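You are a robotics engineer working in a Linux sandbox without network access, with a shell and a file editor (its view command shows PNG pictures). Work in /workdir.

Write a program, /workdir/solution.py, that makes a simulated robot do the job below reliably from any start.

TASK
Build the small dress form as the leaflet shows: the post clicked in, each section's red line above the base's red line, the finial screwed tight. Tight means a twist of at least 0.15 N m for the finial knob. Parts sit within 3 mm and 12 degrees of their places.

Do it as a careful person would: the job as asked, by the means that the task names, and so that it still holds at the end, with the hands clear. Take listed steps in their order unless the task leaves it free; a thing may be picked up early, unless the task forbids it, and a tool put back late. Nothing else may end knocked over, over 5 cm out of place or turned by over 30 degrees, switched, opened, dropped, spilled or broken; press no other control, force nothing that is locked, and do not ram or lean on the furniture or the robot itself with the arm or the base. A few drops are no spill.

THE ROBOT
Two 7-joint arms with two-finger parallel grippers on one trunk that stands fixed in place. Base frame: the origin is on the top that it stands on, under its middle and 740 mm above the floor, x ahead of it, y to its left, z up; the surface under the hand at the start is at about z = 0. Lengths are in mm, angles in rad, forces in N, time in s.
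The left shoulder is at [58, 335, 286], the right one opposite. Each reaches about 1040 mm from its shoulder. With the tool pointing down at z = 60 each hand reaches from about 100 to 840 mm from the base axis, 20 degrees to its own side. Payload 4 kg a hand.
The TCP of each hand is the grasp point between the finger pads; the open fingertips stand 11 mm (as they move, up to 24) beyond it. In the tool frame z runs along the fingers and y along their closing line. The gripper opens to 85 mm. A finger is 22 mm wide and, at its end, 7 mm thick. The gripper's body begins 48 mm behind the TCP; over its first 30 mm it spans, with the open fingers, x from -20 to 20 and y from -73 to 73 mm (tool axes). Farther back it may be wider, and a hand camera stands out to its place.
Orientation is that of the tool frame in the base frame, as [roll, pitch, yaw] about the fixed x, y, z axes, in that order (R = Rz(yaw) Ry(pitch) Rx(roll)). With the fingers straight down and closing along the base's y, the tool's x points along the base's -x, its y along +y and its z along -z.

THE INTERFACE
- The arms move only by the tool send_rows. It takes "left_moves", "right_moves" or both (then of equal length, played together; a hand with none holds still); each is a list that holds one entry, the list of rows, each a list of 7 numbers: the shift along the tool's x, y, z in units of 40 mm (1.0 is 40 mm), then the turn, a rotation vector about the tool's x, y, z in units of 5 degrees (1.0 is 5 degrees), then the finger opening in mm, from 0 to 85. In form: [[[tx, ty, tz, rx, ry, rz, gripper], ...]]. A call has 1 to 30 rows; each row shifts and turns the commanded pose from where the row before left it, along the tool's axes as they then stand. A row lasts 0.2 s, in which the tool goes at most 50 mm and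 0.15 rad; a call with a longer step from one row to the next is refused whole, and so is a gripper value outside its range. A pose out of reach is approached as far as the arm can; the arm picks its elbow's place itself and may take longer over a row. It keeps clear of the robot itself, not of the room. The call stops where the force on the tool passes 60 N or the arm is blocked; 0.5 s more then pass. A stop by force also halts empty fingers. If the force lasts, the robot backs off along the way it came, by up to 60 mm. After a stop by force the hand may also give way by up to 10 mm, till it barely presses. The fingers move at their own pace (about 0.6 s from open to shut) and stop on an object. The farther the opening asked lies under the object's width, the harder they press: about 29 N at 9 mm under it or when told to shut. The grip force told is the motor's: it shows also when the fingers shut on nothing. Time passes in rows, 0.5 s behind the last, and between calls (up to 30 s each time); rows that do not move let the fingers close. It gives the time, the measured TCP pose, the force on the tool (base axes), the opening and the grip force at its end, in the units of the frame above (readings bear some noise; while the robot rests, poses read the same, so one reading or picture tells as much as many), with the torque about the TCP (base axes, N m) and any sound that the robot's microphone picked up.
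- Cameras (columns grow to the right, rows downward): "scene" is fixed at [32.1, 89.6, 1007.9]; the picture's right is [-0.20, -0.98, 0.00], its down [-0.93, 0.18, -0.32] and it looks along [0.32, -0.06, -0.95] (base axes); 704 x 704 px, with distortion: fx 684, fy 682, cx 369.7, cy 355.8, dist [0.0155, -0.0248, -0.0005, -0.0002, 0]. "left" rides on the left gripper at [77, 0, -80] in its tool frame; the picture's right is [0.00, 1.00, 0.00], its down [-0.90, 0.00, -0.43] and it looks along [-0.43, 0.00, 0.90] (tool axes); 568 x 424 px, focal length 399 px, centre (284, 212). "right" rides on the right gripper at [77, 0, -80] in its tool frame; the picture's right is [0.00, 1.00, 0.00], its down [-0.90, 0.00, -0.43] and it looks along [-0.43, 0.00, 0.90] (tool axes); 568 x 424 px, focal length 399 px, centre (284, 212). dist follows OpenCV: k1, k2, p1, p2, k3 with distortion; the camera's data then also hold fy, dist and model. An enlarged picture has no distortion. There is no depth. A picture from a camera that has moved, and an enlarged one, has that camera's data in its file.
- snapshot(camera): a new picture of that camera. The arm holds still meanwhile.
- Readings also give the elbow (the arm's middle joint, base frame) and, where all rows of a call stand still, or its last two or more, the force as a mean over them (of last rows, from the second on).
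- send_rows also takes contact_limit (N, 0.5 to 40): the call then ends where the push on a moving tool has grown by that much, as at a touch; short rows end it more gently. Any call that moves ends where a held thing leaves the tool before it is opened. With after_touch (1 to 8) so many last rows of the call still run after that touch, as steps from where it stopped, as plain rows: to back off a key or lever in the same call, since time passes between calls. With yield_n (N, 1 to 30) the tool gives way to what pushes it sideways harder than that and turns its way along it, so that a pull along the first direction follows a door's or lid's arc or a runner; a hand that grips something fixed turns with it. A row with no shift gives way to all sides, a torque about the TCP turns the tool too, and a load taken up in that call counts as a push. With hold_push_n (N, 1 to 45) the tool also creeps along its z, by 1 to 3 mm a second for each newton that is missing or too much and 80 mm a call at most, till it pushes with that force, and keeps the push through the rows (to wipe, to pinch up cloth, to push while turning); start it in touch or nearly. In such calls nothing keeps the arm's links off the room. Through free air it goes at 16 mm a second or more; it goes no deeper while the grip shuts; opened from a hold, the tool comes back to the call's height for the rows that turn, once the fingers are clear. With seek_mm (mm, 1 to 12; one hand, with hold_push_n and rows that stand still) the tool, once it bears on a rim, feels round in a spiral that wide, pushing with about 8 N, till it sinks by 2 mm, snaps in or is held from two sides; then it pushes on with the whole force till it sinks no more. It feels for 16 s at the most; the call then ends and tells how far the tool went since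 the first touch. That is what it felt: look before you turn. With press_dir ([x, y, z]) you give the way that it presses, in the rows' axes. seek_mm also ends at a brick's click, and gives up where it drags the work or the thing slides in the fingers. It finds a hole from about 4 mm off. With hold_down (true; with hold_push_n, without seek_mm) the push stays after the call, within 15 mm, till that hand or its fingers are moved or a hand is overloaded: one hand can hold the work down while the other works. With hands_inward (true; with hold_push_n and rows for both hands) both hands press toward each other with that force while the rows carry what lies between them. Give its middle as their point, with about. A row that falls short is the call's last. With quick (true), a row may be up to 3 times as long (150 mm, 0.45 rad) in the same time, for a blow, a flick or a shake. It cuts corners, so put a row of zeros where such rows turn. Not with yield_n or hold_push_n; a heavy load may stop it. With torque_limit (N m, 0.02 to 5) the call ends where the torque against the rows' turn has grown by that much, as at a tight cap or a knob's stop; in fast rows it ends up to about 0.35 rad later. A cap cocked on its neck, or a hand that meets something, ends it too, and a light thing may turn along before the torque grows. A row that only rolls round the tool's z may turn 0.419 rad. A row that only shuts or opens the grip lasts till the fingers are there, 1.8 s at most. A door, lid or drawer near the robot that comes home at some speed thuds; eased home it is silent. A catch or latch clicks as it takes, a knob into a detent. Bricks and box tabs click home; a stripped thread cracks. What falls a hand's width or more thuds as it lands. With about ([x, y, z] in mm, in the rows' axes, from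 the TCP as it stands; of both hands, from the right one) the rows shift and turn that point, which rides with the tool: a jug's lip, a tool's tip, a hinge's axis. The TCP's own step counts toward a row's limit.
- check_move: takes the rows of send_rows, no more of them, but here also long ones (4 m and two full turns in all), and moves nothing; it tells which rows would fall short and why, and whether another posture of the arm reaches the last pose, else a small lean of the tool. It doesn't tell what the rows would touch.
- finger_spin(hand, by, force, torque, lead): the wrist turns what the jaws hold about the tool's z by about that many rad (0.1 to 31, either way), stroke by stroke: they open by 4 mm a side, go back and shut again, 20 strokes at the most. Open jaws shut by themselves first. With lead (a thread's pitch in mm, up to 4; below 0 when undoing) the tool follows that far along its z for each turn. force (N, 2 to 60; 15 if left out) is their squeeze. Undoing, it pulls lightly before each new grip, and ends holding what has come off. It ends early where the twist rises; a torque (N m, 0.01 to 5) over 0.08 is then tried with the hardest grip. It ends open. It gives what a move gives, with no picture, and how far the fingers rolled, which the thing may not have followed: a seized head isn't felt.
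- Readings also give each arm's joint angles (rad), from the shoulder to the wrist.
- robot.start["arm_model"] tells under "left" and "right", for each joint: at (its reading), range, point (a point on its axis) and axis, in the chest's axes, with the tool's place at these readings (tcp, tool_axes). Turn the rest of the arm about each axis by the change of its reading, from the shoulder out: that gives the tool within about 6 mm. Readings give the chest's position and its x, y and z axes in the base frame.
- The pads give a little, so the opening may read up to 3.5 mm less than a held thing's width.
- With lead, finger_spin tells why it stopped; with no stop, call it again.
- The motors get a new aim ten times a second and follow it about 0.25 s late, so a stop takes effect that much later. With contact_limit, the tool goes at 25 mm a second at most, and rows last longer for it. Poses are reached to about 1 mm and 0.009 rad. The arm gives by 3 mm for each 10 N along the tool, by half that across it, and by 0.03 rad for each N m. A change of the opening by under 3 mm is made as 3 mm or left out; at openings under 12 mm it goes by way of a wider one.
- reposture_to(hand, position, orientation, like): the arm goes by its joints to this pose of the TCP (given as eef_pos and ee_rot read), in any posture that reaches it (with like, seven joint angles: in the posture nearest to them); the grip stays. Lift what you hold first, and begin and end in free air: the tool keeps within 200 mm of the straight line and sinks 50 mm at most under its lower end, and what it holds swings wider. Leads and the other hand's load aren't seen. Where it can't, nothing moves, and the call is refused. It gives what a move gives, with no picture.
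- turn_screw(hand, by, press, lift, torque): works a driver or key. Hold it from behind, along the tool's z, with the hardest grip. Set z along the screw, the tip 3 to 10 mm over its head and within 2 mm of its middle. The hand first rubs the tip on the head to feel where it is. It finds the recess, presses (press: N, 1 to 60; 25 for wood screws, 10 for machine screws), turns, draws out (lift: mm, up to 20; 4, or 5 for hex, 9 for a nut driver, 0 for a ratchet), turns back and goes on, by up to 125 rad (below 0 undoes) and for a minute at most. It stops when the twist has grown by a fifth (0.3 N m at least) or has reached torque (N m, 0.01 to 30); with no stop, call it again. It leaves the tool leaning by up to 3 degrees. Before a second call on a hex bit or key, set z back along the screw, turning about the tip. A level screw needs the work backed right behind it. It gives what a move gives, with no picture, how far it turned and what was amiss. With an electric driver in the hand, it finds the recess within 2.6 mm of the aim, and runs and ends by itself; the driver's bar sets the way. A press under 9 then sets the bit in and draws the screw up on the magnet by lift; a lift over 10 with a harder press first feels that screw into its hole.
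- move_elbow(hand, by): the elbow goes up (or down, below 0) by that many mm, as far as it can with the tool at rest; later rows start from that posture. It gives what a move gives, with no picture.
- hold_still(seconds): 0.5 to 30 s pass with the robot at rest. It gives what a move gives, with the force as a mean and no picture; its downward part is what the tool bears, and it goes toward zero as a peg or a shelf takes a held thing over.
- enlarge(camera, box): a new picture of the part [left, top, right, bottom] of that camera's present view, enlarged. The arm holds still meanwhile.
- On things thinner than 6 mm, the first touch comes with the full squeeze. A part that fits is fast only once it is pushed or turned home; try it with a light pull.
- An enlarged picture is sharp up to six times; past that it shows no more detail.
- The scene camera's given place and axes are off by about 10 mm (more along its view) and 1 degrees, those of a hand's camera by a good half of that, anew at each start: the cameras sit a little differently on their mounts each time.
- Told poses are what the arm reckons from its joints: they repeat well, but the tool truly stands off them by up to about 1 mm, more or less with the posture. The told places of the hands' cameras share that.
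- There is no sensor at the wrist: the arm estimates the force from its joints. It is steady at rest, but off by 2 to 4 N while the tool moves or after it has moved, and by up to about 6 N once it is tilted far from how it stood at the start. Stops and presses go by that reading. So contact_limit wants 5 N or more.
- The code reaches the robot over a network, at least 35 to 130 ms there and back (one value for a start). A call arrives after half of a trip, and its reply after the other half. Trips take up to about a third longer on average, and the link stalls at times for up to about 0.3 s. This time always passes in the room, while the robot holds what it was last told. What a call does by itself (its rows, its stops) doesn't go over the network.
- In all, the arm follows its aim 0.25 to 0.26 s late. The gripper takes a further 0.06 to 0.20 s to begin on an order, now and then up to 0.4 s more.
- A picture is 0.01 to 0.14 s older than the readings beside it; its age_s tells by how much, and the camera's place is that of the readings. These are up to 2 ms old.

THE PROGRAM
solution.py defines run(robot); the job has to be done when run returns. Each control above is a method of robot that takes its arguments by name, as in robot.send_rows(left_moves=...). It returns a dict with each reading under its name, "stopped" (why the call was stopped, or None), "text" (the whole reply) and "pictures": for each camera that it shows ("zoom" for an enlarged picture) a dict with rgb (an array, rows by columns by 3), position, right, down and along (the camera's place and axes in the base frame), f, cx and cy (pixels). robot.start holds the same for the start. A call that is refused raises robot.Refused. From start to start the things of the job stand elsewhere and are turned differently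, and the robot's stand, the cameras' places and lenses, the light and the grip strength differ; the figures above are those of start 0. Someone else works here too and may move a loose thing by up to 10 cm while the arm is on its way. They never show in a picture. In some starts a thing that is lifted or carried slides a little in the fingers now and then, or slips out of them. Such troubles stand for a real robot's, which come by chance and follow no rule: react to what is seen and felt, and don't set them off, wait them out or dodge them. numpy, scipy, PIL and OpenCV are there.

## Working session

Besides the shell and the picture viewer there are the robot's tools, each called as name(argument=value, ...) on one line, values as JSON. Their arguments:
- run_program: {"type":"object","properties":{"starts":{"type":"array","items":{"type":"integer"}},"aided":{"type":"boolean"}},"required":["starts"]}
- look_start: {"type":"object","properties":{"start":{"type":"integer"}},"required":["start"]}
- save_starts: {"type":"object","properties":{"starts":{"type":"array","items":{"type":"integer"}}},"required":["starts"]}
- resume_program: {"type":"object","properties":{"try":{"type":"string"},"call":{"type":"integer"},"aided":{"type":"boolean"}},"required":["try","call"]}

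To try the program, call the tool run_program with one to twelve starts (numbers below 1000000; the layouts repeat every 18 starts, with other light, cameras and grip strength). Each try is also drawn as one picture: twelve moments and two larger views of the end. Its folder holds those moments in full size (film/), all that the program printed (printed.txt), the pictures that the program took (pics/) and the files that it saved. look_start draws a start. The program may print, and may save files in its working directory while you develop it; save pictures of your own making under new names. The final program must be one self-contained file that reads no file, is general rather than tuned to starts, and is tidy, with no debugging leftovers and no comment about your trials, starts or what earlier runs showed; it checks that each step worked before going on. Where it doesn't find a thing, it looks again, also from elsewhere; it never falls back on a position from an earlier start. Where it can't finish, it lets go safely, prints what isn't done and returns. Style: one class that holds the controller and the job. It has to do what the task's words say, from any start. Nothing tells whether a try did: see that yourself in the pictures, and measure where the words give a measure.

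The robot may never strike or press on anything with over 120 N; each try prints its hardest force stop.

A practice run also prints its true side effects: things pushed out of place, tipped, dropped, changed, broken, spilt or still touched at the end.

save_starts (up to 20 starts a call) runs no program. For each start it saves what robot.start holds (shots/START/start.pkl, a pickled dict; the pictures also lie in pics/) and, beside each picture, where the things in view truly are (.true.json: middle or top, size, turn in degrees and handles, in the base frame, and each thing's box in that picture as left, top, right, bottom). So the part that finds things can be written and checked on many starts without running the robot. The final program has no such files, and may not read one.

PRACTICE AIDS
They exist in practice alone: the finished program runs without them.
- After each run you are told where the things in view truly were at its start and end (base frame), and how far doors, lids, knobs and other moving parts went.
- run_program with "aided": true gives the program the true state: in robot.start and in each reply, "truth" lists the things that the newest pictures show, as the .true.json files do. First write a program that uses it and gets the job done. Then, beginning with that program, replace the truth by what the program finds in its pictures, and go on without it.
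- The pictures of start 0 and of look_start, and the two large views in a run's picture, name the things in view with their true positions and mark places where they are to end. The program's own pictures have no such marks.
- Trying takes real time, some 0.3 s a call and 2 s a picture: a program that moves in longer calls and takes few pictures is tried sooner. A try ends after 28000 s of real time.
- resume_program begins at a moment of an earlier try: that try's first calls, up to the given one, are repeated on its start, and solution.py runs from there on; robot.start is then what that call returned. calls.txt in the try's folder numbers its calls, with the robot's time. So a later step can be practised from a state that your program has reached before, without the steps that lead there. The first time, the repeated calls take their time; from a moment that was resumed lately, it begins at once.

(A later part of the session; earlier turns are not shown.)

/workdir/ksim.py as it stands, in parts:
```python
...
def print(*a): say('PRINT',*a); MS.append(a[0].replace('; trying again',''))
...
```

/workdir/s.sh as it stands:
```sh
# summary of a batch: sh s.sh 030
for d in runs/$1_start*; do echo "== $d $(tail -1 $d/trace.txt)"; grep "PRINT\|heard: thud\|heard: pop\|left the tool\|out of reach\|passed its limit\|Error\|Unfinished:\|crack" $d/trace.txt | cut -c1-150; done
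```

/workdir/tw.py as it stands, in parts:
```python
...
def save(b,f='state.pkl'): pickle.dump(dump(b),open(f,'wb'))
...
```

run_program(starts=[41,57,42,46,45,48,49,50,51,52,53,54])

```text
start 41: the program ran to its end; ended at 1914 s after 725 calls; force stops 0; side effects: none; picture: runs/041_start41/film.png
truly, at the start (base frame, mm): dress form base middle [198.0, -42.0, 14.0], turned -164.0 degrees; hip section middle [228.0, 337.0, 32.0], turned 61.0 degrees; waist section middle [289.0, 147.0, 32.0], turned -50.0 degrees; bust section middle [182.0, 150.0, 30.0], turned 75.0 degrees; shoulder section middle [376.0, 286.0, 31.0], turned -153.0 degrees; neck disc middle [171.0, -382.0, 11.0], turned 93.0 degrees; form post middle [328.0, -333.0, 27.0], turned -6.0 degrees; finial knob middle [198.0, -320.0, 22.0], turned 26.0 degrees; dress form leaflet middle [518.0, -33.0, 133.0], turned -90.0 degrees; torso parts board middle [252.0, 210.0, 5.0], turned -90.0 degrees; post parts board middle [283.0, -329.0, 14.0], turned -96.0 degrees; blue sample shorts middle [249.0, 493.0, 31.0], its own corners (two of the hem, then the upper outer ends) [[208.0, 453.0, 1.0], [335.0, 481.0, 2.0], [299.0, 530.0, 2.0], [164.0, 540.0, 1.0]], the middle of its top edge [253.0, 601.0, 4.0], 23% lying open
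truly, at the end (base frame, mm): dress form base middle [199.0, -41.0, 14.0], turned -165.0 degrees; hip section middle [199.0, -42.0, 77.0], turned -168.0 degrees; waist section middle [198.0, -41.0, 122.0], turned -168.0 degrees; bust section middle [198.0, -39.0, 165.0], turned -168.0 degrees; shoulder section middle [199.0, -41.0, 210.0], turned -168.0 degrees; neck disc middle [199.0, -42.0, 239.0], turned 127.0 degrees; form post middle [199.0, -41.0, 132.0], turned 13.0 degrees; finial knob middle [199.0, -41.0, 261.0], turned -81.0 degrees; blue sample shorts middle [249.0, 493.0, 31.0], its own corners (two of the hem, then the upper outer ends) [[208.0, 453.0, 1.0], [335.0, 481.0, 2.0], [299.0, 530.0, 2.0], [164.0, 540.0, 1.0]], the middle of its top edge [253.0, 601.0, 4.0], 23% lying open; post parts board middle [283.0, -329.0, 14.0], turned -96.0 degrees

start 57: the program ran to its end; ended at 2168 s after 853 calls; force stops 0; side effects: none; picture: runs/041_start57/film.png
truly, at the start (base frame, mm): dress form base middle [221.0, -95.0, 14.0], turned 166.0 degrees; hip section middle [214.0, 280.0, 32.0], turned -2.0 degrees; waist section middle [316.0, 118.0, 32.0], turned -99.0 degrees; bust section middle [201.0, 90.0, 30.0], turned -25.0 degrees; shoulder section middle [351.0, 247.0, 33.0], turned 17.0 degrees; neck disc middle [211.0, -306.0, 14.0], turned 145.0 degrees; form post middle [275.0, -344.0, 27.0], turned 1.0 degrees; finial knob middle [171.0, -444.0, 22.0], turned 145.0 degrees; dress form leaflet middle [484.0, -108.0, 133.0], turned -88.0 degrees; torso parts board middle [252.0, 160.0, 5.0], turned -90.0 degrees; post parts board middle [230.0, -345.0, 14.0], turned -89.0 degrees
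truly, at the end (base frame, mm): dress form base middle [222.0, -96.0, 14.0], turned 165.0 degrees; hip section middle [222.0, -98.0, 77.0], turned 163.0 degrees; waist section middle [223.0, -96.0, 122.0], turned 163.0 degrees; bust section middle [224.0, -94.0, 165.0], turned 164.0 degrees; shoulder section middle [223.0, -96.0, 210.0], turned 164.0 degrees; neck disc middle [223.0, -96.0, 239.0], turned -176.0 degrees; form post middle [222.0, -96.0, 132.0], turned -17.0 degrees; finial knob middle [222.0, -96.0, 261.0], turned 28.0 degrees; blue sample shorts middle [250.0, 443.0, 31.0], its own corners (two of the hem, then the upper outer ends) [[208.0, 403.0, 1.0], [335.0, 431.0, 2.0], [300.0, 480.0, 2.0], [164.0, 490.0, 1.0]], the middle of its top edge [253.0, 551.0, 4.0], 23% lying open; post parts board middle [231.0, -345.0, 14.0], turned -89.0 degrees

start 42: the program ran to its end; ended at 2330 s after 897 calls; force stops 0; side effects: none; picture: runs/041_start42/film.png
truly, at the start (base frame, mm): dress form base middle [370.0, 59.0, 14.0], turned -98.0 degrees; hip section middle [304.0, 313.0, 32.0], turned -101.0 degrees; waist section middle [402.0, 250.0, 32.0], turned 24.0 degrees; bust section middle [210.0, 267.0, 26.0], turned -115.0 degrees; shoulder section middle [463.0, 372.0, 31.0], turned 4.0 degrees; neck disc middle [452.0, -66.0, 12.0], turned -66.0 degrees; form post middle [411.0, -199.0, 27.0], turned 9.0 degrees; finial knob middle [289.0, -325.0, 22.0], turned 85.0 degrees; torso parts board middle [340.0, 298.0, 5.0], turned -90.0 degrees; blue sample shorts middle [350.0, 593.0, 31.0], its own corners (two of the hem, then the upper outer ends) [[308.0, 553.0, 1.0], [435.0, 581.0, 2.0], [400.0, 630.0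, 2.0], [264.0, 640.0, 1.0]], the middle of its top edge [353.0, 701.0, 4.0], 23% lying open; dress form leaflet middle [609.0, 70.0, 133.0], turned -87.0 degrees; post parts board middle [366.0, -206.0, 14.0], turned -81.0 degrees
truly, at the end (base frame, mm): dress form base middle [391.0, 87.0, 14.0], turned -24.0 degrees; hip section middle [391.0, 88.0, 77.0], turned -25.0 degrees; waist section middle [390.0, 87.0, 122.0], turned -25.0 degrees; bust section middle [390.0, 84.0, 165.0], turned -28.0 degrees; shoulder section middle [391.0, 87.0, 210.0], turned -30.0 degrees; neck disc middle [391.0, 87.0, 239.0], turned -29.0 degrees; form post middle [391.0, 87.0, 132.0], turned 154.0 degrees; finial knob middle [391.0, 87.0, 261.0], turned 11.0 degrees; blue sample shorts middle [350.0, 593.0, 31.0], its own corners (two of the hem, then the upper outer ends) [[308.0, 553.0, 1.0], [435.0, 581.0, 2.0], [400.0, 630.0, 2.0], [264.0, 640.0, 1.0]], the middle of its top edge [353.0, 701.0, 4.0], 23% lying open

start 46: the program ran to its end; ended at 3088 s after 1220 calls; force stops 0; side effects: none; picture: runs/041_start46/film.png
truly, at the start (base frame, mm): dress form base middle [405.0, -90.0, 14.0], turned -94.0 degrees; hip section middle [237.0, 234.0, 32.0], turned 40.0 degrees; waist section middle [404.0, 172.0, 32.0], turned 5.0 degrees; bust section middle [252.0, 144.0, 30.0], turned -171.0 degrees; shoulder section middle [441.0, 278.0, 33.0], turned -178.0 degrees; neck disc middle [259.0, -249.0, 14.0], turned -21.0 degrees; form post middle [385.0, -371.0, 27.0], turned -3.0 degrees; finial knob middle [565.0, -430.0, 14.0], turned -13.0 degrees; dress form leaflet middle [607.0, -60.0, 133.0], turned -89.0 degrees; torso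 parts board middle [346.0, 191.0, 5.0], turned -84.0 degrees; post parts board middle [340.0, -368.0, 14.0], turned -93.0 degrees; blue sample shorts middle [350.0, 443.0, 31.0], its own corners (two of the hem, then the upper outer ends) [[308.0, 403.0, 1.0], [435.0, 431.0, 2.0], [400.0, 480.0, 2.0], [264.0, 490.0, 1.0]], the middle of its top edge [353.0, 551.0, 4.0], 23% lying open
truly, at the end (base frame, mm): dress form base middle [405.0, -90.0, 14.0], turned -94.0 degrees; hip section middle [406.0, -91.0, 77.0], turned -97.0 degrees; waist section middle [405.0, -90.0, 122.0], turned -99.0 degrees; bust section middle [403.0, -89.0, 165.0], turned -97.0 degrees; shoulder section middle [405.0, -90.0, 210.0], turned -96.0 degrees; neck disc middle [405.0, -91.0, 239.0], turned 57.0 degrees; form post middle [405.0, -90.0, 132.0], turned 84.0 degrees; finial knob middle [405.0, -90.0, 261.0], turned 87.0 degrees; blue sample shorts middle [350.0, 443.0, 31.0], its own corners (two of the hem, then the upper outer ends) [[308.0, 403.0, 1.0], [435.0, 431.0, 2.0], [400.0, 480.0, 2.0], [264.0, 490.0, 1.0]], the middle of its top edge [353.0, 551.0, 4.0], 23% lying open; post parts board middle [340.0, -368.0, 14.0], turned -93.0 degrees

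start 45: the program ran to its end; ended at 1964 s after 785 calls; force stops 0; side effects: none; picture: runs/041_start45/film.png
truly, at the start (base frame, mm): dress form base middle [317.0, -36.0, 14.0], turned 66.0 degrees; hip section middle [298.0, 323.0, 32.0], turned 49.0 degrees; waist section middle [455.0, 166.0, 32.0], turned -75.0 degrees; bust section middle [259.0, 199.0, 29.0], turned 172.0 degrees; shoulder section middle [516.0, 298.0, 29.0], turned 83.0 degrees; neck disc middle [284.0, -214.0, 14.0], turned -65.0 degrees; form post middle [425.0, -297.0, 27.0], turned 1.0 degrees; finial knob middle [349.0, -391.0, 22.0], turned 94.0 degrees; torso parts board middle [380.0, 218.0, 5.0], turned -94.0 degrees; dress form leaflet middle [612.0, -40.0, 133.0], turned -90.0 degrees; post parts board middle [380.0, -298.0, 14.0], turned -89.0 degrees; blue sample shorts middle [350.0, 493.0, 31.0], its own corners (two of the hem, then the upper outer ends) [[308.0, 453.0, 1.0], [435.0, 481.0, 2.0], [400.0, 530.0, 2.0], [264.0, 540.0, 1.0]], the middle of its top edge [353.0, 601.0, 4.0], 23% lying open
truly, at the end (base frame, mm): dress form base middle [317.0, -36.0, 14.0], turned 66.0 degrees; hip section middle [316.0, -36.0, 77.0], turned 63.0 degrees; waist section middle [317.0, -36.0, 122.0], turned 63.0 degrees; bust section middle [320.0, -37.0, 165.0], turned 63.0 degrees; shoulder section middle [318.0, -36.0, 210.0], turned 63.0 degrees; neck disc middle [318.0, -36.0, 239.0], turned -18.0 degrees; form post middle [317.0, -36.0, 132.0], turned -116.0 degrees; finial knob middle [317.0, -36.0, 261.0], turned -17.0 degrees; blue sample shorts middle [350.0, 493.0, 31.0], its own corners (two of the hem, then the upper outer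 ends) [[308.0, 453.0, 1.0], [435.0, 481.0, 2.0], [400.0, 530.0, 2.0], [264.0, 540.0, 1.0]], the middle of its top edge [353.0, 601.0, 4.0], 23% lying open

start 48: the program ran to its end; ended at 1720 s after 655 calls; force stops 0; side effects: none; picture: runs/041_start48/film.png
truly, at the start (base frame, mm): dress form base middle [310.0, -34.0, 14.0], turned 12.0 degrees; hip section middle [197.0, 297.0, 32.0], turned 5.0 degrees; waist section middle [373.0, 175.0, 32.0], turned 178.0 degrees; bust section middle [323.0, 313.0, 30.0], turned 74.0 degrees; shoulder section middle [436.0, 305.0, 30.0], turned 33.0 degrees; neck disc middle [271.0, -417.0, 14.0], turned 112.0 degrees; form post middle [326.0, -314.0, 27.0], turned -2.0 degrees; finial knob middle [221.0, -202.0, 22.0], turned -95.0 degrees; dress form leaflet middle [550.0, -42.0, 133.0], turned -87.0 degrees; torso parts board middle [302.0, 210.0, 5.0], turned -90.0 degrees; blue sample shorts middle [299.0, 493.0, 31.0], its own corners (two of the hem, then the upper outer ends) [[258.0, 453.0, 1.0], [385.0, 481.0, 2.0], [349.0, 530.0, 2.0], [214.0, 540.0, 1.0]], the middle of its top edge [303.0, 601.0, 4.0], 23% lying open; post parts board middle [281.0, -313.0, 14.0], turned -92.0 degrees
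truly, at the end (base frame, mm): dress form base middle [310.0, -34.0, 14.0], turned 12.0 degrees; hip section middle [309.0, -32.0, 77.0], turned 10.0 degrees; waist section middle [311.0, -34.0, 122.0], turned 12.0 degrees; bust section middle [311.0, -36.0, 165.0], turned 10.0 degrees; shoulder section middle [311.0, -34.0, 210.0], turned 10.0 degrees; neck disc middle [311.0, -34.0, 239.0], turned -57.0 degrees; finial knob middle [310.0, -34.0, 261.0], turned -179.0 degrees; blue sample shorts middle [299.0, 493.0, 31.0], its own corners (two of the hem, then the upper outer ends) [[258.0, 453.0, 1.0], [385.0, 481.0, 2.0], [349.0, 530.0, 2.0], [214.0, 540.0, 1.0]], the middle of its top edge [303.0, 601.0, 4.0], 23% lying open

start 49: the program ran to its end; ended at 1613 s after 619 calls; force stops 0; side effects: none; picture: runs/041_start49/film.png
truly, at the start (base frame, mm): dress form base middle [255.0, 12.0, 14.0], turned -104.0 degrees; hip section middle [256.0, 220.0, 32.0], turned 70.0 degrees; waist section middle [351.0, 213.0, 32.0], turned 172.0 degrees; bust section middle [124.0, 204.0, 27.0], turned 66.0 degrees; shoulder section middle [338.0, 383.0, 33.0], turned -143.0 degrees; neck disc middle [163.0, -277.0, 14.0], turned -153.0 degrees; form post middle [293.0, -249.0, 27.0], turned -3.0 degrees; finial knob middle [342.0, -205.0, 22.0], turned -68.0 degrees; dress form leaflet middle [504.0, -69.0, 133.0], turned -89.0 degrees; post parts board middle [248.0, -246.0, 14.0], turned -93.0 degrees; torso parts board middle [252.0, 260.0, 5.0], turned -90.0 degrees; blue sample shorts middle [250.0, 543.0, 31.0], its own corners (two of the hem, then the upper outer ends) [[208.0, 503.0, 1.0], [335.0, 531.0, 2.0], [300.0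, 580.0, 2.0], [164.0, 590.0, 1.0]], the middle of its top edge [253.0, 651.0, 4.0], 23% lying open
truly, at the end (base frame, mm): dress form base middle [255.0, 12.0, 14.0], turned -104.0 degrees; hip section middle [256.0, 11.0, 77.0], turned -106.0 degrees; waist section middle [254.0, 12.0, 122.0], turned -108.0 degrees; bust section middle [252.0, 12.0, 165.0], turned -104.0 degrees; shoulder section middle [255.0, 12.0, 210.0], turned -107.0 degrees; neck disc middle [255.0, 11.0, 239.0], turned -121.0 degrees; form post middle [255.0, 12.0, 132.0], turned 73.0 degrees; finial knob middle [255.0, 12.0, 261.0], turned -35.0 degrees; blue sample shorts middle [250.0, 543.0, 31.0], its own corners (two of the hem, then the upper outer ends) [[208.0, 503.0, 1.0], [335.0, 531.0, 2.0], [300.0, 580.0, 2.0], [164.0, 590.0, 1.0]], the middle of its top edge [253.0, 651.0, 4.0], 23% lying open

start 50: the program ran to its end; ended at 1601 s after 622 calls; force stops 0; side effects: none; picture: runs/041_start50/film.png
truly, at the start (base frame, mm): dress form base middle [353.0, -133.0, 14.0], turned -17.0 degrees; hip section middle [427.0, 158.0, 32.0], turned 17.0 degrees; waist section middle [269.0, 115.0, 32.0], turned -170.0 degrees; bust section middle [319.0, 210.0, 30.0], turned 166.0 degrees; shoulder section middle [459.0, 252.0, 32.0], turned -173.0 degrees; neck disc middle [248.0, -347.0, 14.0], turned 108.0 degrees; form post middle [390.0, -387.0, 27.0], turned 3.0 degrees; finial knob middle [259.0, -474.0, 22.0], turned 165.0 degrees; dress form leaflet middle [605.0, -136.0, 133.0], turned -90.0 degrees; torso parts board middle [340.0, 128.0, 5.0], turned -92.0 degrees; post parts board middle [345.0, -389.0, 14.0], turned -87.0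 degrees; blue sample shorts middle [349.0, 393.0, 31.0], its own corners (two of the hem, then the upper outer ends) [[308.0, 353.0, 1.0], [435.0, 381.0, 2.0], [400.0, 430.0, 2.0], [264.0, 440.0, 1.0]], the middle of its top edge [353.0, 501.0, 4.0], 23% lying open
truly, at the end (base frame, mm): dress form base middle [353.0, -133.0, 14.0], turned -17.0 degrees; hip section middle [354.0, -132.0, 77.0], turned -17.0 degrees; waist section middle [353.0, -133.0, 122.0], turned -19.0 degrees; bust section middle [353.0, -136.0, 165.0], turned -18.0 degrees; shoulder section middle [353.0, -134.0, 210.0], turned -18.0 degrees; neck disc middle [354.0, -133.0, 239.0], turned -106.0 degrees; finial knob middle [353.0, -133.0, 261.0], turned -69.0 degrees; blue sample shorts middle [349.0, 393.0, 31.0], its own corners (two of the hem, then the upper outer ends) [[308.0, 353.0, 1.0], [435.0, 381.0, 2.0], [400.0, 430.0, 2.0], [264.0, 440.0, 1.0]], the middle of its top edge [353.0, 501.0, 4.0], 23% lying open; post parts board middle [345.0, -390.0, 14.0], turned -87.0 degrees

start 51: the program ran to its end; ended at 3529 s after 1607 calls; force stops 0; side effects: form neck on the floor; picture: runs/041_start51/film.png
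truly, at the start (base frame, mm): dress form base middle [342.0, -41.0, 14.0], turned -89.0 degrees; hip section middle [175.0, 272.0, 29.0], turned 133.0 degrees; waist section middle [400.0, 167.0, 32.0], turned 79.0 degrees; bust section middle [168.0, 161.0, 26.0], turned -17.0 degrees; shoulder section middle [373.0, 314.0, 33.0], turned 141.0 degrees; neck disc middle [206.0, -159.0, 14.0], turned 171.0 degrees; form post middle [320.0, -301.0, 27.0], turned -5.0 degrees; finial knob middle [200.0, -361.0, 22.0], turned -37.0 degrees; dress form leaflet middle [558.0, -51.0, 133.0], turned -93.0 degrees; torso parts board middle [300.0, 222.0, 5.0], turned -90.0 degrees; blue sample shorts middle [299.0, 493.0, 31.0], its own corners (two of the hem, then the upper outer ends) [[258.0, 453.0, 1.0], [385.0, 481.0, 2.0], [349.0, 530.0, 2.0], [214.0, 540.0, 1.0]], the middle of its top edge [303.0, 601.0, 4.0], 23% lying open; post parts board middle [275.0, -296.0, 14.0], turned -95.0 degrees
truly, at the end (base frame, mm): dress form base middle [342.0, -41.0, 14.0], turned -89.0 degrees; hip section middle [343.0, -40.0, 77.0], turned -88.0 degrees; waist section middle [342.0, -41.0, 122.0], turned -86.0 degrees; bust section middle [339.0, -41.0, 165.0], turned -89.0 degrees; shoulder section middle [341.0, -41.0, 210.0], turned -89.0 degrees; form post middle [342.0, -41.0, 132.0], turned 91.0 degrees; finial knob middle [202.0, -359.0, 22.0], turned 33.0 degrees; blue sample shorts middle [299.0, 493.0, 31.0], its own corners (two of the hem, then the upper outer ends) [[258.0, 453.0, 1.0], [385.0, 481.0, 2.0], [349.0, 530.0, 2.0], [214.0, 540.0, 1.0]], the middle of its top edge [303.0, 601.0, 4.0], 23% lying open

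start 52: the program ran to its end; ended at 1603 s after 608 calls; force stops 0; side effects: none; picture: runs/041_start52/film.png
truly, at the start (base frame, mm): dress form base middle [366.0, -93.0, 14.0], turned -6.0 degrees; hip section middle [208.0, 254.0, 29.0], turned 48.0 degrees; waist section middle [376.0, 157.0, 32.0], turned -52.0 degrees; bust section middle [247.0, 100.0, 30.0], turned 40.0 degrees; shoulder section middle [433.0, 287.0, 33.0], turned 27.0 degrees; neck disc middle [253.0, -321.0, 14.0], turned 48.0 degrees; form post middle [385.0, -358.0, 27.0], turned 3.0 degrees; finial knob middle [435.0, -356.0, 22.0], turned -99.0 degrees; dress form leaflet middle [605.0, -121.0, 133.0], turned -93.0 degrees; torso parts board middle [328.0, 160.0, 5.0], turned -92.0 degrees; post parts board middle [340.0, -360.0, 14.0], turned -87.0 degrees; blue sample shorts middle [349.0, 443.0, 31.0], its own corners (two of the hem, then the upper outer ends) [[308.0, 403.0, 1.0], [435.0, 431.0, 2.0], [400.0, 480.0, 2.0], [264.0, 490.0, 1.0]], the middle of its top edge [353.0, 551.0, 4.0], 23% lying open
truly, at the end (base frame, mm): dress form base middle [366.0, -93.0, 14.0], turned -6.0 degrees; hip section middle [366.0, -92.0, 77.0], turned -9.0 degrees; waist section middle [366.0, -93.0, 122.0], turned -9.0 degrees; bust section middle [367.0, -95.0, 165.0], turned -9.0 degrees; shoulder section middle [367.0, -93.0, 210.0], turned -9.0 degrees; neck disc middle [367.0, -93.0, 239.0], turned -31.0 degrees; form post middle [366.0, -93.0, 132.0], turned 172.0 degrees; finial knob middle [366.0, -93.0, 261.0], turned 61.0 degrees; blue sample shorts middle [349.0, 443.0, 31.0], its own corners (two of the hem, then the upper outer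 ends) [[308.0, 403.0, 1.0], [435.0, 431.0, 2.0], [400.0, 480.0, 2.0], [264.0, 490.0, 1.0]], the middle of its top edge [353.0, 551.0, 4.0], 23% lying open; post parts board middle [340.0, -360.0, 14.0], turned -87.0 degrees

start 53: the program ran to its end; ended at 1598 s after 614 calls; force stops 0; side effects: none; picture: runs/041_start53/film.png
truly, at the start (base frame, mm): dress form base middle [279.0, -25.0, 14.0], turned -91.0 degrees; hip section middle [248.0, 335.0, 32.0], turned -119.0 degrees; waist section middle [358.0, 153.0, 32.0], turned -113.0 degrees; bust section middle [172.0, 184.0, 26.0], turned -50.0 degrees; shoulder section middle [396.0, 292.0, 33.0], turned -92.0 degrees; neck disc middle [262.0, -292.0, 14.0], turned -16.0 degrees; form post middle [341.0, -288.0, 27.0], turned -1.0 degrees; finial knob middle [274.0, -400.0, 22.0], turned 21.0 degrees; dress form leaflet middle [559.0, -56.0, 133.0], turned -90.0 degrees; torso parts board middle [314.0, 229.0, 5.0], turned -98.0 degrees; post parts board middle [296.0, -287.0, 14.0], turned -91.0 degrees; blue sample shorts middle [300.0, 493.0, 31.0], its own corners (two of the hem, then the upper outer ends) [[258.0, 453.0, 1.0], [385.0, 481.0, 2.0], [350.0, 530.0, 2.0], [214.0, 540.0, 1.0]], the middle of its top edge [303.0, 601.0, 4.0], 23% lying open
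truly, at the end (base frame, mm): dress form base middle [279.0, -25.0, 14.0], turned -91.0 degrees; hip section middle [280.0, -25.0, 77.0], turned -91.0 degrees; waist section middle [279.0, -25.0, 122.0], turned -94.0 degrees; bust section middle [276.0, -24.0, 165.0], turned -96.0 degrees; shoulder section middle [279.0, -25.0, 210.0], turned -93.0 degrees; neck disc middle [279.0, -25.0, 239.0], turned 84.0 degrees; finial knob middle [279.0, -25.0, 261.0], turned -61.0 degrees; blue sample shorts middle [300.0, 493.0, 31.0], its own corners (two of the hem, then the upper outer ends) [[258.0, 453.0, 1.0], [385.0, 481.0, 2.0], [350.0, 530.0, 2.0], [214.0, 540.0, 1.0]], the middle of its top edge [303.0, 601.0, 4.0], 23% lying open

start 54: the program ran to its end; ended at 1694 s after 625 calls; force stops 0; side effects: none; picture: runs/041_start54/film.png
truly, at the start (base frame, mm): dress form base middle [397.0, 10.0, 14.0], turned 89.0 degrees; hip section middle [248.0, 357.0, 31.0], turned 27.0 degrees; waist section middle [417.0, 219.0, 32.0], turned -106.0 degrees; bust section middle [292.0, 233.0, 30.0], turned 61.0 degrees; shoulder section middle [490.0, 341.0, 30.0], turned 113.0 degrees; form post middle [408.0, -278.0, 27.0], turned -1.0 degrees; finial knob middle [333.0, -268.0, 22.0], turned 151.0 degrees; dress form leaflet middle [608.0, -20.0, 133.0], turned -87.0 degrees; torso parts board middle [363.0, 288.0, 5.0], turned -91.0 degrees; post parts board middle [363.0, -277.0, 14.0], turned -91.0 degrees; blue sample shorts middle [349.0, 543.0, 31.0], its own corners (two of the hem, then the upper outer ends) [[308.0, 503.0, 1.0], [435.0, 531.0, 2.0], [399.0, 580.0, 2.0], [264.0, 590.0, 1.0]], the middle of its top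 edge [353.0, 651.0, 4.0], 23% lying open
truly, at the end (base frame, mm): dress form base middle [397.0, 10.0, 14.0], turned 89.0 degrees; hip section middle [396.0, 10.0, 77.0], turned 86.0 degrees; waist section middle [398.0, 9.0, 122.0], turned 87.0 degrees; bust section middle [400.0, 9.0, 165.0], turned 86.0 degrees; shoulder section middle [398.0, 10.0, 210.0], turned 86.0 degrees; neck disc middle [398.0, 10.0, 239.0], turned 141.0 degrees; form post middle [397.0, 10.0, 132.0], turned 86.0 degrees; finial knob middle [397.0, 10.0, 261.0], turned 11.0 degrees; blue sample shorts middle [349.0, 543.0, 31.0], its own corners (two of the hem, then the upper outer ends) [[308.0, 503.0, 1.0], [435.0, 531.0, 2.0], [399.0, 580.0, 2.0], [264.0, 590.0, 1.0]], the middle of its top edge [353.0, 651.0, 4.0], 23% lying open
```

```bash
cd /workdir; sh s.sh 041; cat v/o1.txt v/o2.txt | cut -c1-170 | grep -v "\[\]$" ; cat v/o1.txt v/o2.txt | wc -l;  grep FAIL v/o1.txt v/o2.txt | cut -c1-140
```

```text
== runs/041_start41 END calls 725 t 1913.6 cpu 297 ['post', 'hip', 'waist', 'bust', 'shoulder', 'disc', 'finial']
     ! 196 447.9 send_rows ["right hand out of reach, approached as far as the arm can: row 3 (row 3: the arm would meet the robot's body; short by 3.
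     ! 312 727.7 send_rows ['stopped in row 9 (left hand): the held thing left the tool; the commanded pose is now the measured one']
PRINT waist: it slipped out of the fingers; trying again
PRINT The dress form is built.
== runs/041_start42 END calls 897 t 2329.8 cpu 376 ['post', 'hip', 'waist', 'bust', 'shoulder', 'disc', 'finial']
PRINT post: it is nowhere to be seen; trying again
     ! 748 1792.9 send_rows ['stopped in row 6 (left hand): the held thing left the tool; the commanded pose is now the measured one']
PRINT finial: it slipped out of the fingers; trying again
PRINT finial: it is no longer where it was; trying again
PRINT The dress form is built.
== runs/041_start45 END calls 785 t 1964.3 cpu 363 ['post', 'hip', 'waist', 'bust', 'shoulder', 'disc', 'finial']
     ! 269 595.8 send_rows ['heard: thud', 'stopped in row 5 (left hand): the held thing left the tool; the commanded pose is now the measured one']
PRINT waist: it slipped out of the fingers; trying again
     ! 660 1491.5 send_rows ['heard: thud', 'stopped in row 16 (right hand): the held thing left the tool; the commanded pose is now the measured one'
PRINT finial: it slipped out of the fingers; trying again
PRINT The dress form is built.
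== runs/041_start46 END calls 1220 t 3088.0 cpu 681 ['post', 'hip', 'waist', 'bust', 'shoulder', 'disc', 'finial']
PRINT post: it is no longer where it was; trying again
     ! 450 1021.2 send_rows ['stopped in row 6 (left hand): the held thing left the tool; the commanded pose is now the measured one']
PRINT bust: it slipped out of the fingers; trying again
     ! 561 1263.6 send_rows ['stopped in row 11 (left hand): the held thing left the tool; the commanded pose is now the measured one']
PRINT shoulder: it slipped out of the fingers; trying again
     ! 709 1593.6 send_rows ['stopped in row 6 (right hand): the held thing left the tool; the commanded pose is now the measured one']
PRINT finial: it slipped out of the fingers; trying again
     ! 820 1864.4 send_rows ['stopped in row 4 (right hand): the held thing left the tool; the commanded pose is now the measured one']
PRINT finial: it slipped out of the fingers; trying again
PRINT finial: no hand can get at it; trying again
PRINT finial: no hand can get at it; trying again
PRINT finial: no hand can get at it; trying again
     ! 1059 2497.6 send_rows ['heard: thud', 'stopped in row 12 (left hand): the held thing left the tool; the commanded pose is now the measured one'
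PRINT finial: it slipped out of the fingers; trying again
     ! 1061 2500.1 send_rows ['left hand out of reach, approached as far as the arm can: row 3 (row 3: joint 6 at its end (1 is at the shoulder); shor
PRINT The dress form is built.
== runs/041_start48 END calls 655 t 1720.1 cpu 307 ['post', 'hip', 'waist', 'bust', 'shoulder', 'disc', 'finial']
PRINT finial: it is no longer where it was; trying again
PRINT The dress form is built.
== runs/041_start49 END calls 619 t 1613.4 cpu 237 ['post', 'hip', 'waist', 'bust', 'shoulder', 'disc', 'finial']
PRINT The dress form is built.
== runs/041_start50 END calls 622 t 1601.3 cpu 253 ['post', 'hip', 'waist', 'bust', 'shoulder', 'disc', 'finial']
PRINT The dress form is built.
== runs/041_start51 END calls 1607 t 3528.7 cpu 664 ['post', 'hip', 'waist', 'bust', 'shoulder']
     ! 530 1207.8 send_rows ['heard: thud']
     ! 532 1211.8 reposture_to ['heard: thud, thud']
PRINT disc: it is nowhere to be seen; trying again
PRINT disc: it is nowhere to be seen; trying again
PRINT disc: it is nowhere to be seen; trying again
PRINT disc: it is nowhere to be seen; trying again
PRINT disc: it is nowhere to be seen; trying again
PRINT Stopped, since disc: it is nowhere to be seen. Not in place: disc, finial.
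== runs/041_start52 END calls 608 t 1603.3 cpu 281 ['post', 'hip', 'waist', 'bust', 'shoulder', 'disc', 'finial']
PRINT hip: it is no longer where it was; trying again
PRINT The dress form is built.
== runs/041_start53 END calls 614 t 1597.8 cpu 241 ['post', 'hip', 'waist', 'bust', 'shoulder', 'disc', 'finial']
PRINT The dress form is built.
== runs/041_start54 END calls 625 t 1693.8 cpu 236 ['post', 'hip', 'waist', 'bust', 'shoulder', 'disc', 'finial']
PRINT The dress form is built.
== runs/041_start57 END calls 853 t 2168.3 cpu 334 ['post', 'hip', 'waist', 'bust', 'shoulder', 'disc', 'finial']
     ! 486 1142.2 send_rows ['stopped in row 4 (left hand): the held thing left the tool; the commanded pose is now the measured one']
PRINT shoulder: it slipped out of the fingers; trying again
     ! 603 1398.0 send_rows ['stopped in row 4 (left hand): the held thing left the tool; the commanded pose is now the measured one']
PRINT disc: it slipped out of the fingers; trying again
PRINT disc: it is no longer where it was; trying again
PRINT The dress form is built.
96
v/o1.txt:d20 L10 finial [ 397.3 -240.1   26. ] tilt 180.0 yaw -51.4 FAIL no plan legs 0 calls 5 path 8 short 0 cpu 41 []
v/o1.txt:d68 L16 disc [ 428.8 -183.4   16. ] tilt 90.0 yaw -96.6 FAIL no plan legs 0 calls 5 path 9 short 0 cpu 19 []
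v/o1.txt:d70 L8 post [190.6 -38.5  11.3] tilt 92.0 yaw -103.7 FAIL no plan legs 0 calls 5 path 10 short 0 cpu 16 []
v/o1.txt:d82 L14 disc [ 168.5 -434.5   16. ] tilt 90.0 yaw -75.8 FAIL no plan legs 0 calls 5 path 8 short 0 cpu 10 []
v/o2.txt:d7 L17 post [ 277.4 -129.7   11.3] tilt 92.0 yaw -119.0 FAIL no plan legs 0 calls 5 path 9 short 0 cpu 16 []
v/o2.txt:d19 L5 disc [ 89.6 -46.7  16. ] tilt 90.0 yaw -17.8 FAIL no plan legs 0 calls 5 path 9 short 0 cpu 18 []
v/o2.txt:d67 L11 shoulder [568.4 288.1  18.9] tilt 104.0 yaw 147.9 FAIL no plan legs 0 calls 5 path 8 short 0 cpu 4 []
v/o2.txt:d81 L9 shoulder [434.1 125.3  27.9] tilt 104.0 yaw -89.3 FAIL no plan legs 0 calls 4 path 6 short 0 cpu 3 []
```

```bash
cd /workdir && grep -n "install disc" -A32 runs/041_start51/trace.txt | cut -c1-220; sed -n 520,534p runs/041_start51/calls.txt | cut -c1-220
```

```text
174:[447 t980] install disc
175-  plan left y0 L0 [ 0.  0. 26.] w 32.0 50 None
176-[449 t988] take left disc . . 40.19999999999999
177-    fit 49 approach disc 2 0.79 [-0.96 -1.78 -2.85  2.4  -0.95 -0.  ] [ 206.  -158.7   11.9] tilt 3.1 yaw -129.7
178-    fit 50 approach disc 4 0.83 [ 0.08 -0.09  0.51 -0.06  0.35 -0.  ] [ 205.8 -158.8   12.1] tilt 0.1 yaw -129.7
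179-    jaws 0 31.7 28.1
180-    fit 51 check_hold disc 1 0.96 [ 0.05 -0.02  1.01  0.07  0.1  -0.  ] [ 206.7 -159.3   73.4] tilt 0.3 yaw -129.6
181-[466 t1019] bring . 40.19999999999999 .
182-    carry len 478 chord 274 z [ 93. 300.] max 337 joints 11.7
183-   -> bring .
184-[491 t1070] line_up .
185-    fit 52 line_up post 2 0.77 [-0.15  0.22 -0.72 -0.    0.   -0.  ] [342.7 -40.6 131.3] tilt 0.0 yaw -88.5
186-    fit 54 hold_in disc 2 0.54 [-12.43   0.14   5.81   0.01   2.05  -0.  ] [345.5 -28.7 284.8] tilt 2.0 yaw -103.5
187-    steer True [342.66 -40.57 274.  ] [ 0. -0.  0.] [0.9, 0.4, 0.2]
188-    way right 12 2 5 0.5
189-    fit 56 line_up post 2 0.62 [-0.23  0.35  0.23 -0.   -0.    0.  ] [343.  -40.3 132.2] tilt 0.0 yaw -88.5
190-    fit 58 hold_in disc 2 0.50 [ 1.95  4.17 -0.15  1.21 -1.53 -0.  ] [346.3 -43.4 278.9] tilt 1.9 yaw -103.5
191-    steer True [343.   -40.33 274.  ] [ 0. -0.  0.] [2.3, -0.6, 0.1]
192-    steer True [343.   -40.33 257.  ] [0. 0. 0.] [0.5, 0.3, 1.8]
193-   -> line_up True
194-[515 t1138] thread
195-     ! 516 1141.1 send_rows ['stopped in row 10 (left hand): contact']
196-     ! 518 1143.8 send_rows ['stopped in row 6 (left hand): contact']
197-    steer False [343.   -40.33 235.8 ] [ 0.   0.  12.1] [1.1, -1.1, 1.1]
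198-     ! 519 1160.9 send_rows ['the left tool went since the first touch: [-0.5, -0.3, -2.1]']
199-    press (8,) {'seek_mm': 3} [342.78 -41.36 245.61] 11.8 [-4.1, -1.4, 10.6]
200-     ! 520 1162.7 send_rows ['stopped in row 6 (left hand): contact']
201-     ! 522 1165.2 send_rows ['stopped in row 5 (left hand): contact']
202-    steer False [342.78 -41.36 235.8 ] [2.  1.4 5.9] [0.9, 1.1, 2.5]
203-     ! 523 1182.4 send_rows ['the left tool went since the first touch: [0.4, -0.8, -0.9]']
204-    press (8,) {'seek_mm': 3} [344.9  -41.54 241.31] 7.5 [3.6, -3.9, 9.1]
205-     ! 524 1184.1 send_rows ['stopped in row 4 (left hand): contact']
206-     ! 526 1186.8 send_rows ['stopped in row 5 (left hand): contact']
520 1162.7 s send_rows
521 1163.6 s send_rows
522 1165.2 s send_rows
523 1182.4 s send_rows
524 1184.1 s send_rows
525 1185.0 s send_rows
526 1186.8 s send_rows
527 1203.9 s send_rows
528 1204.7 s send_rows
529 1206.2 s send_rows
530 1207.8 s send_rows
531 1209.6 s send_rows
532 1211.8 s reposture_to
533 1213.9 s reposture_to
534 1215.8 s reposture_to
```

```bash
cd /workdir && sed -n 1,75p runs/041_start42/trace.txt | cut -c1-180
```

```text
[11 t30] search ['base'] [300 -10]
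[11 t30] survey [300 -10] 0 ['base']
    rec base 1 0.79 [363.2  59.1  10. ] tilt 0.3 yaw -98.9
   -> survey ['base']
   -> search True
[44 t101] survey (310, 240) 0 ('hip', 'waist', 'bust', 'shoulder')
    rec waist 3 0.36 [213.6 265.3  24.8] tilt 168.2 yaw 66.3
    rec bust 3 0.71 [213.7 265.4  26. ] tilt 12.6 yaw -114.1
    rec shoulder 3 0.51 [214.6 265.4  23.2] tilt 166.8 yaw 65.2
    rec hip 3 0.77 [303.7 313.9  31.1] tilt 0.1 yaw -101.0
    rec waist 3 0.54 [305.1 313.6  31.3] tilt 176.9 yaw 80.0
    rec bust 3 0.43 [303.8 314.   31.7] tilt 0.3 yaw -101.3
    rec shoulder 3 0.47 [304.7 313.7  28.7] tilt 177.2 yaw 79.4
    rec waist 3 0.62 [402.6 250.8  31. ] tilt 0.3 yaw 23.9
    rec bust 3 0.42 [402.8 250.7  32.3] tilt 179.8 yaw -155.7
    rec shoulder 3 0.64 [463.1 372.6  31. ] tilt 10.6 yaw 3.9
   -> survey ['hip', 'bust', 'shoulder', 'waist']
[65 t126] survey (310, -240) 0 ('post', 'disc', 'finial')
    rec post 3 0.59 [ 411.4 -199.2   28.5] tilt 89.4 yaw 8.3
    rec disc 3 0.91 [452.6 -65.5  13.3] tilt 27.2 yaw -146.3
    rec finial 3 0.4 [452.8 -65.4  15.3] tilt 26.5 yaw -107.6
    rec disc 3 0.34 [ 282.9 -323.    18.9] tilt 70.2 yaw -118.4
    rec finial 3 0.84 [ 289.1 -323.3   21.7] tilt 92.9 yaw 66.1
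   -> survey ['disc', 'finial', 'post']
[84 t171] install post
  plan right y90 L-55 [ 0. 11. 87.] w 13.6 32 None
[86 t185] take right post . . 38.0
    fit 0 approach post 2 0.79 [-0.09  0.23  0.23 -0.27  0.13  2.08] [ 411.4 -199.4   28.8] tilt 89.1 yaw 8.4
    fit 1 approach post 4 0.80 [-0.   -0.33 -0.14  0.01  0.02 -0.08] [ 411.4 -199.1   28.3] tilt 89.0 yaw 8.4
    jaws 0 13.9 28.7
    fit 2 check_hold post 1 0.83 [ 0.46 -1.52 -0.54  0.11  0.01 -0.39] [ 412.1 -198.6   86.4] tilt 89.0 yaw 8.4
[103 t217] bring . 38.0 [0. 0.]
    carry len 268 chord 234 z [ 98. 135.] max 160 joints 8.5
    way right 7 0 6 0.9
   -> bring .
[114 t241] line_up .
    fit 3 line_up base 2 0.76 [-0.33 -0.42  0.2  -0.   -0.    0.14] [370.1  59.3  14.2] tilt 0.0 yaw -98.2
    fit 5 hold_in post 2 0.72 [-0.2  -5.38 -1.6   5.65 -0.07  0.24] [377.1  57.7 168.3] tilt 5.7 yaw 81.9
    steer True [370.07  59.29  48.  ] [0. 0. 0.] [0.1, 0.6, -1.1]
    fit 7 line_up base 2 0.79 [ 0.14 -0.13  0.21 -0.01  0.01  0.13] [369.9  59.2  14.2] tilt 0.0 yaw -98.1
    fit 9 hold_in post 2 0.72 [ 0.29 -0.34  0.07  0.06 -0.04  0.3 ] [370.5  59.5 170.1] tilt 0.1 yaw 82.1
    steer True [369.92  59.17  48.  ] [0. 0. 0.] [-0.3, 1.1, -1.2]
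    steer True [369.92  59.17  31.  ] [0. 0. 0.] [-1.4, 1.2, -1.5]
   -> line_up True
[133 t298] click_post
    steer True [369.92  59.17  16.  ] [0. 0. 0.] [-0.5, -0.7, -3.2]
     ! 135 302.4 send_rows ['heard: snap']
    press (30,) {} [371.98  59.02   9.67] -0.3 [-4.5, -3.2, 18.8]
   -> click_post True
    release [371.98  59.02   9.67] [-4.5, -3.2, 18.8]
[137 t306] locate post
    fit 11 locate post 2 0.15 [ 3.15  1.09 -1.53  0.08  0.36  1.69] [370.5  55.8 130.5] tilt 0.4 yaw -96.4
    fit 13 locate post 2 0.15 [-1.12  1.1   2.72  0.72  0.22  0.41] [371.   60.1 139.7] tilt 0.8 yaw -97.6
[147 t331] search ['post'] [370.  59.  10.]
[147 t331] survey [370.  59.] 0 ['post']
   -> survey []
[153 t346] survey [370.  59.] -90.0 ['post']
   -> survey []
[171 t384] survey (270, 60) -90 ['post']
   -> survey []
[189 t426] survey (270, -60) 90 ['post']
   -> survey []
[207 t472] survey (310, 240) 0 ['post']
   -> survey []
[212 t486] survey (140, 160) -120 ['post']
   -> survey []
[232 t525] survey (400, 330) 0 ['post']
   -> survey []
[237 t541] survey (310, -240) 0 ['post']
   -> survey []
[241 t549] survey (140, -160) 120 ['post']
   -> survey []
[256 t582] survey (260, 380) -60 ['post']
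    way left 12 0 5 0.2
   -> survey []
```

```bash
cd /workdir && sed -n 206,222p runs/041_start51/trace.txt | cut -c1-180; sed -n 75,112p runs/041_start42/trace.txt | grep -v "survey" | cut -c1-180; python3 -c "
from PIL import Image
a=Image.open('runs/041_start51/log4.png'); print(a.size); a.crop((0,318,1704,954)).save('v/m.png')"
```

```text
     ! 526 1186.8 send_rows ['stopped in row 5 (left hand): contact']
    steer False [344.9  -41.54 235.8 ] [0.  0.  4.1] [-0.8, 0.4, 0.7]
     ! 527 1203.9 send_rows ['the left tool went since the first touch: [0.1, -2.7, -3.4]']
    press (8,) {'seek_mm': 3} [343.43 -43.02 236.44] 2.6 [0.4, -2.8, 8.4]
    steer True [343.43 -43.02 235.8 ] [0. 0. 0.] [0.1, -2.3, 8.5]
   -> thread True
    release [343.43 -43.02 230.8 ] [-0.4, -2.8, 11.4]
     ! 530 1207.8 send_rows ['heard: thud']
[531 t1210] locate disc
     ! 532 1211.8 reposture_to ['heard: thud, thud']
    fit 60 locate disc 2 0.36 [-0.73  1.12  2.27  1.24  3.95 -0.  ] [344.1 -39.6 241.1] tilt 4.1 yaw -88.4
    fit 62 locate disc 2 0.33 [ 0.24 -1.41 -0.66 -0.56  3.31  0.01] [341.6 -40.6 243.1] tilt 3.4 yaw -88.5
[539 t1228] search ['disc'] [343. -40. 234.]
[539 t1228] survey [343. -40.] 0 ['disc', 'finial']
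   -> survey []
[544 t1240] survey [343. -40.] 90.0 ['disc', 'finial']
    rec disc 3 0.38 [ 204.6 -363.9   22. ] tilt 85.2 yaw 49.0
    way right 12 0 6 0.2
   -> search False
PRINT post: it is nowhere to be seen; trying again
[334 t758] recover post
    fit 15 recover base 2 0.11 [-1.57 -0.55  0.4  -0.    0.    0.01] [369.6  60.8  14.4] tilt 0.0 yaw -98.0
[343 t779] search ['base'] [370.  59.  20.]
    rec base 1 0.68 [391.9  86.3  13.5] tilt 1.6 yaw -23.5
   -> search True
[351 t799] locate post
    fit 16 locate post 2 0.82 [-1.08  0.3   0.42 -0.13  0.02 -1.81] [390.9  86.7 132.4] tilt 0.1 yaw -25.3
TRUE post [] want [391.8  86.  132. ] tilt 0.0 yaw -23.5
[357 t814] install hip
  plan left y180 L-30 [ 0.  2. 29.] w 55.0 79 [172.  156.   22.5] tilt 0.0 yaw 120.0
[360 t823] take left hip . . 60
    fit 18 approach hip 2 0.81 [ 1.43 -0.61 -0.71 -0.05 -0.02 -0.05] [302.8 312.6  30.9] tilt 0.1 yaw -101.1
    fit 19 approach hip 4 0.81 [-0.08  0.    0.08  0.01  0.07  0.04] [302.9 312.7  31.1] tilt 0.1 yaw -101.0
    jaws 0 50.5 27.9
    jaws 50.0 52.8 7.8
    fit 20 check_hold hip 1 0.82 [ 1.79 -0.07 -0.37  0.22 -0.75 -0.34] [302.2 310.8  91.1] tilt 0.4 yaw -101.1
[377 t858] bring . 60
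    carry len 248 chord 207 z [98. 89.] max 98 joints 5.2
   -> bring .
    fit 21 check_hold hip 1 0.81 [ 2.14 -0.08 -0.56  0.2  -1.   -0.37] [170.8 157.6  82.1] tilt 1.1 yaw 119.8
[386 t878] set_down .
    steer True [172. 156.   5.] [ 0.  0. -0.] [0.1, 0.8, 1.0]
     ! 388 884.5 send_rows ['stopped in row 10 (left hand): contact']
     ! 390 887.8 send_rows ['stopped in row 8 (left hand): contact']
(1704, 954)
```

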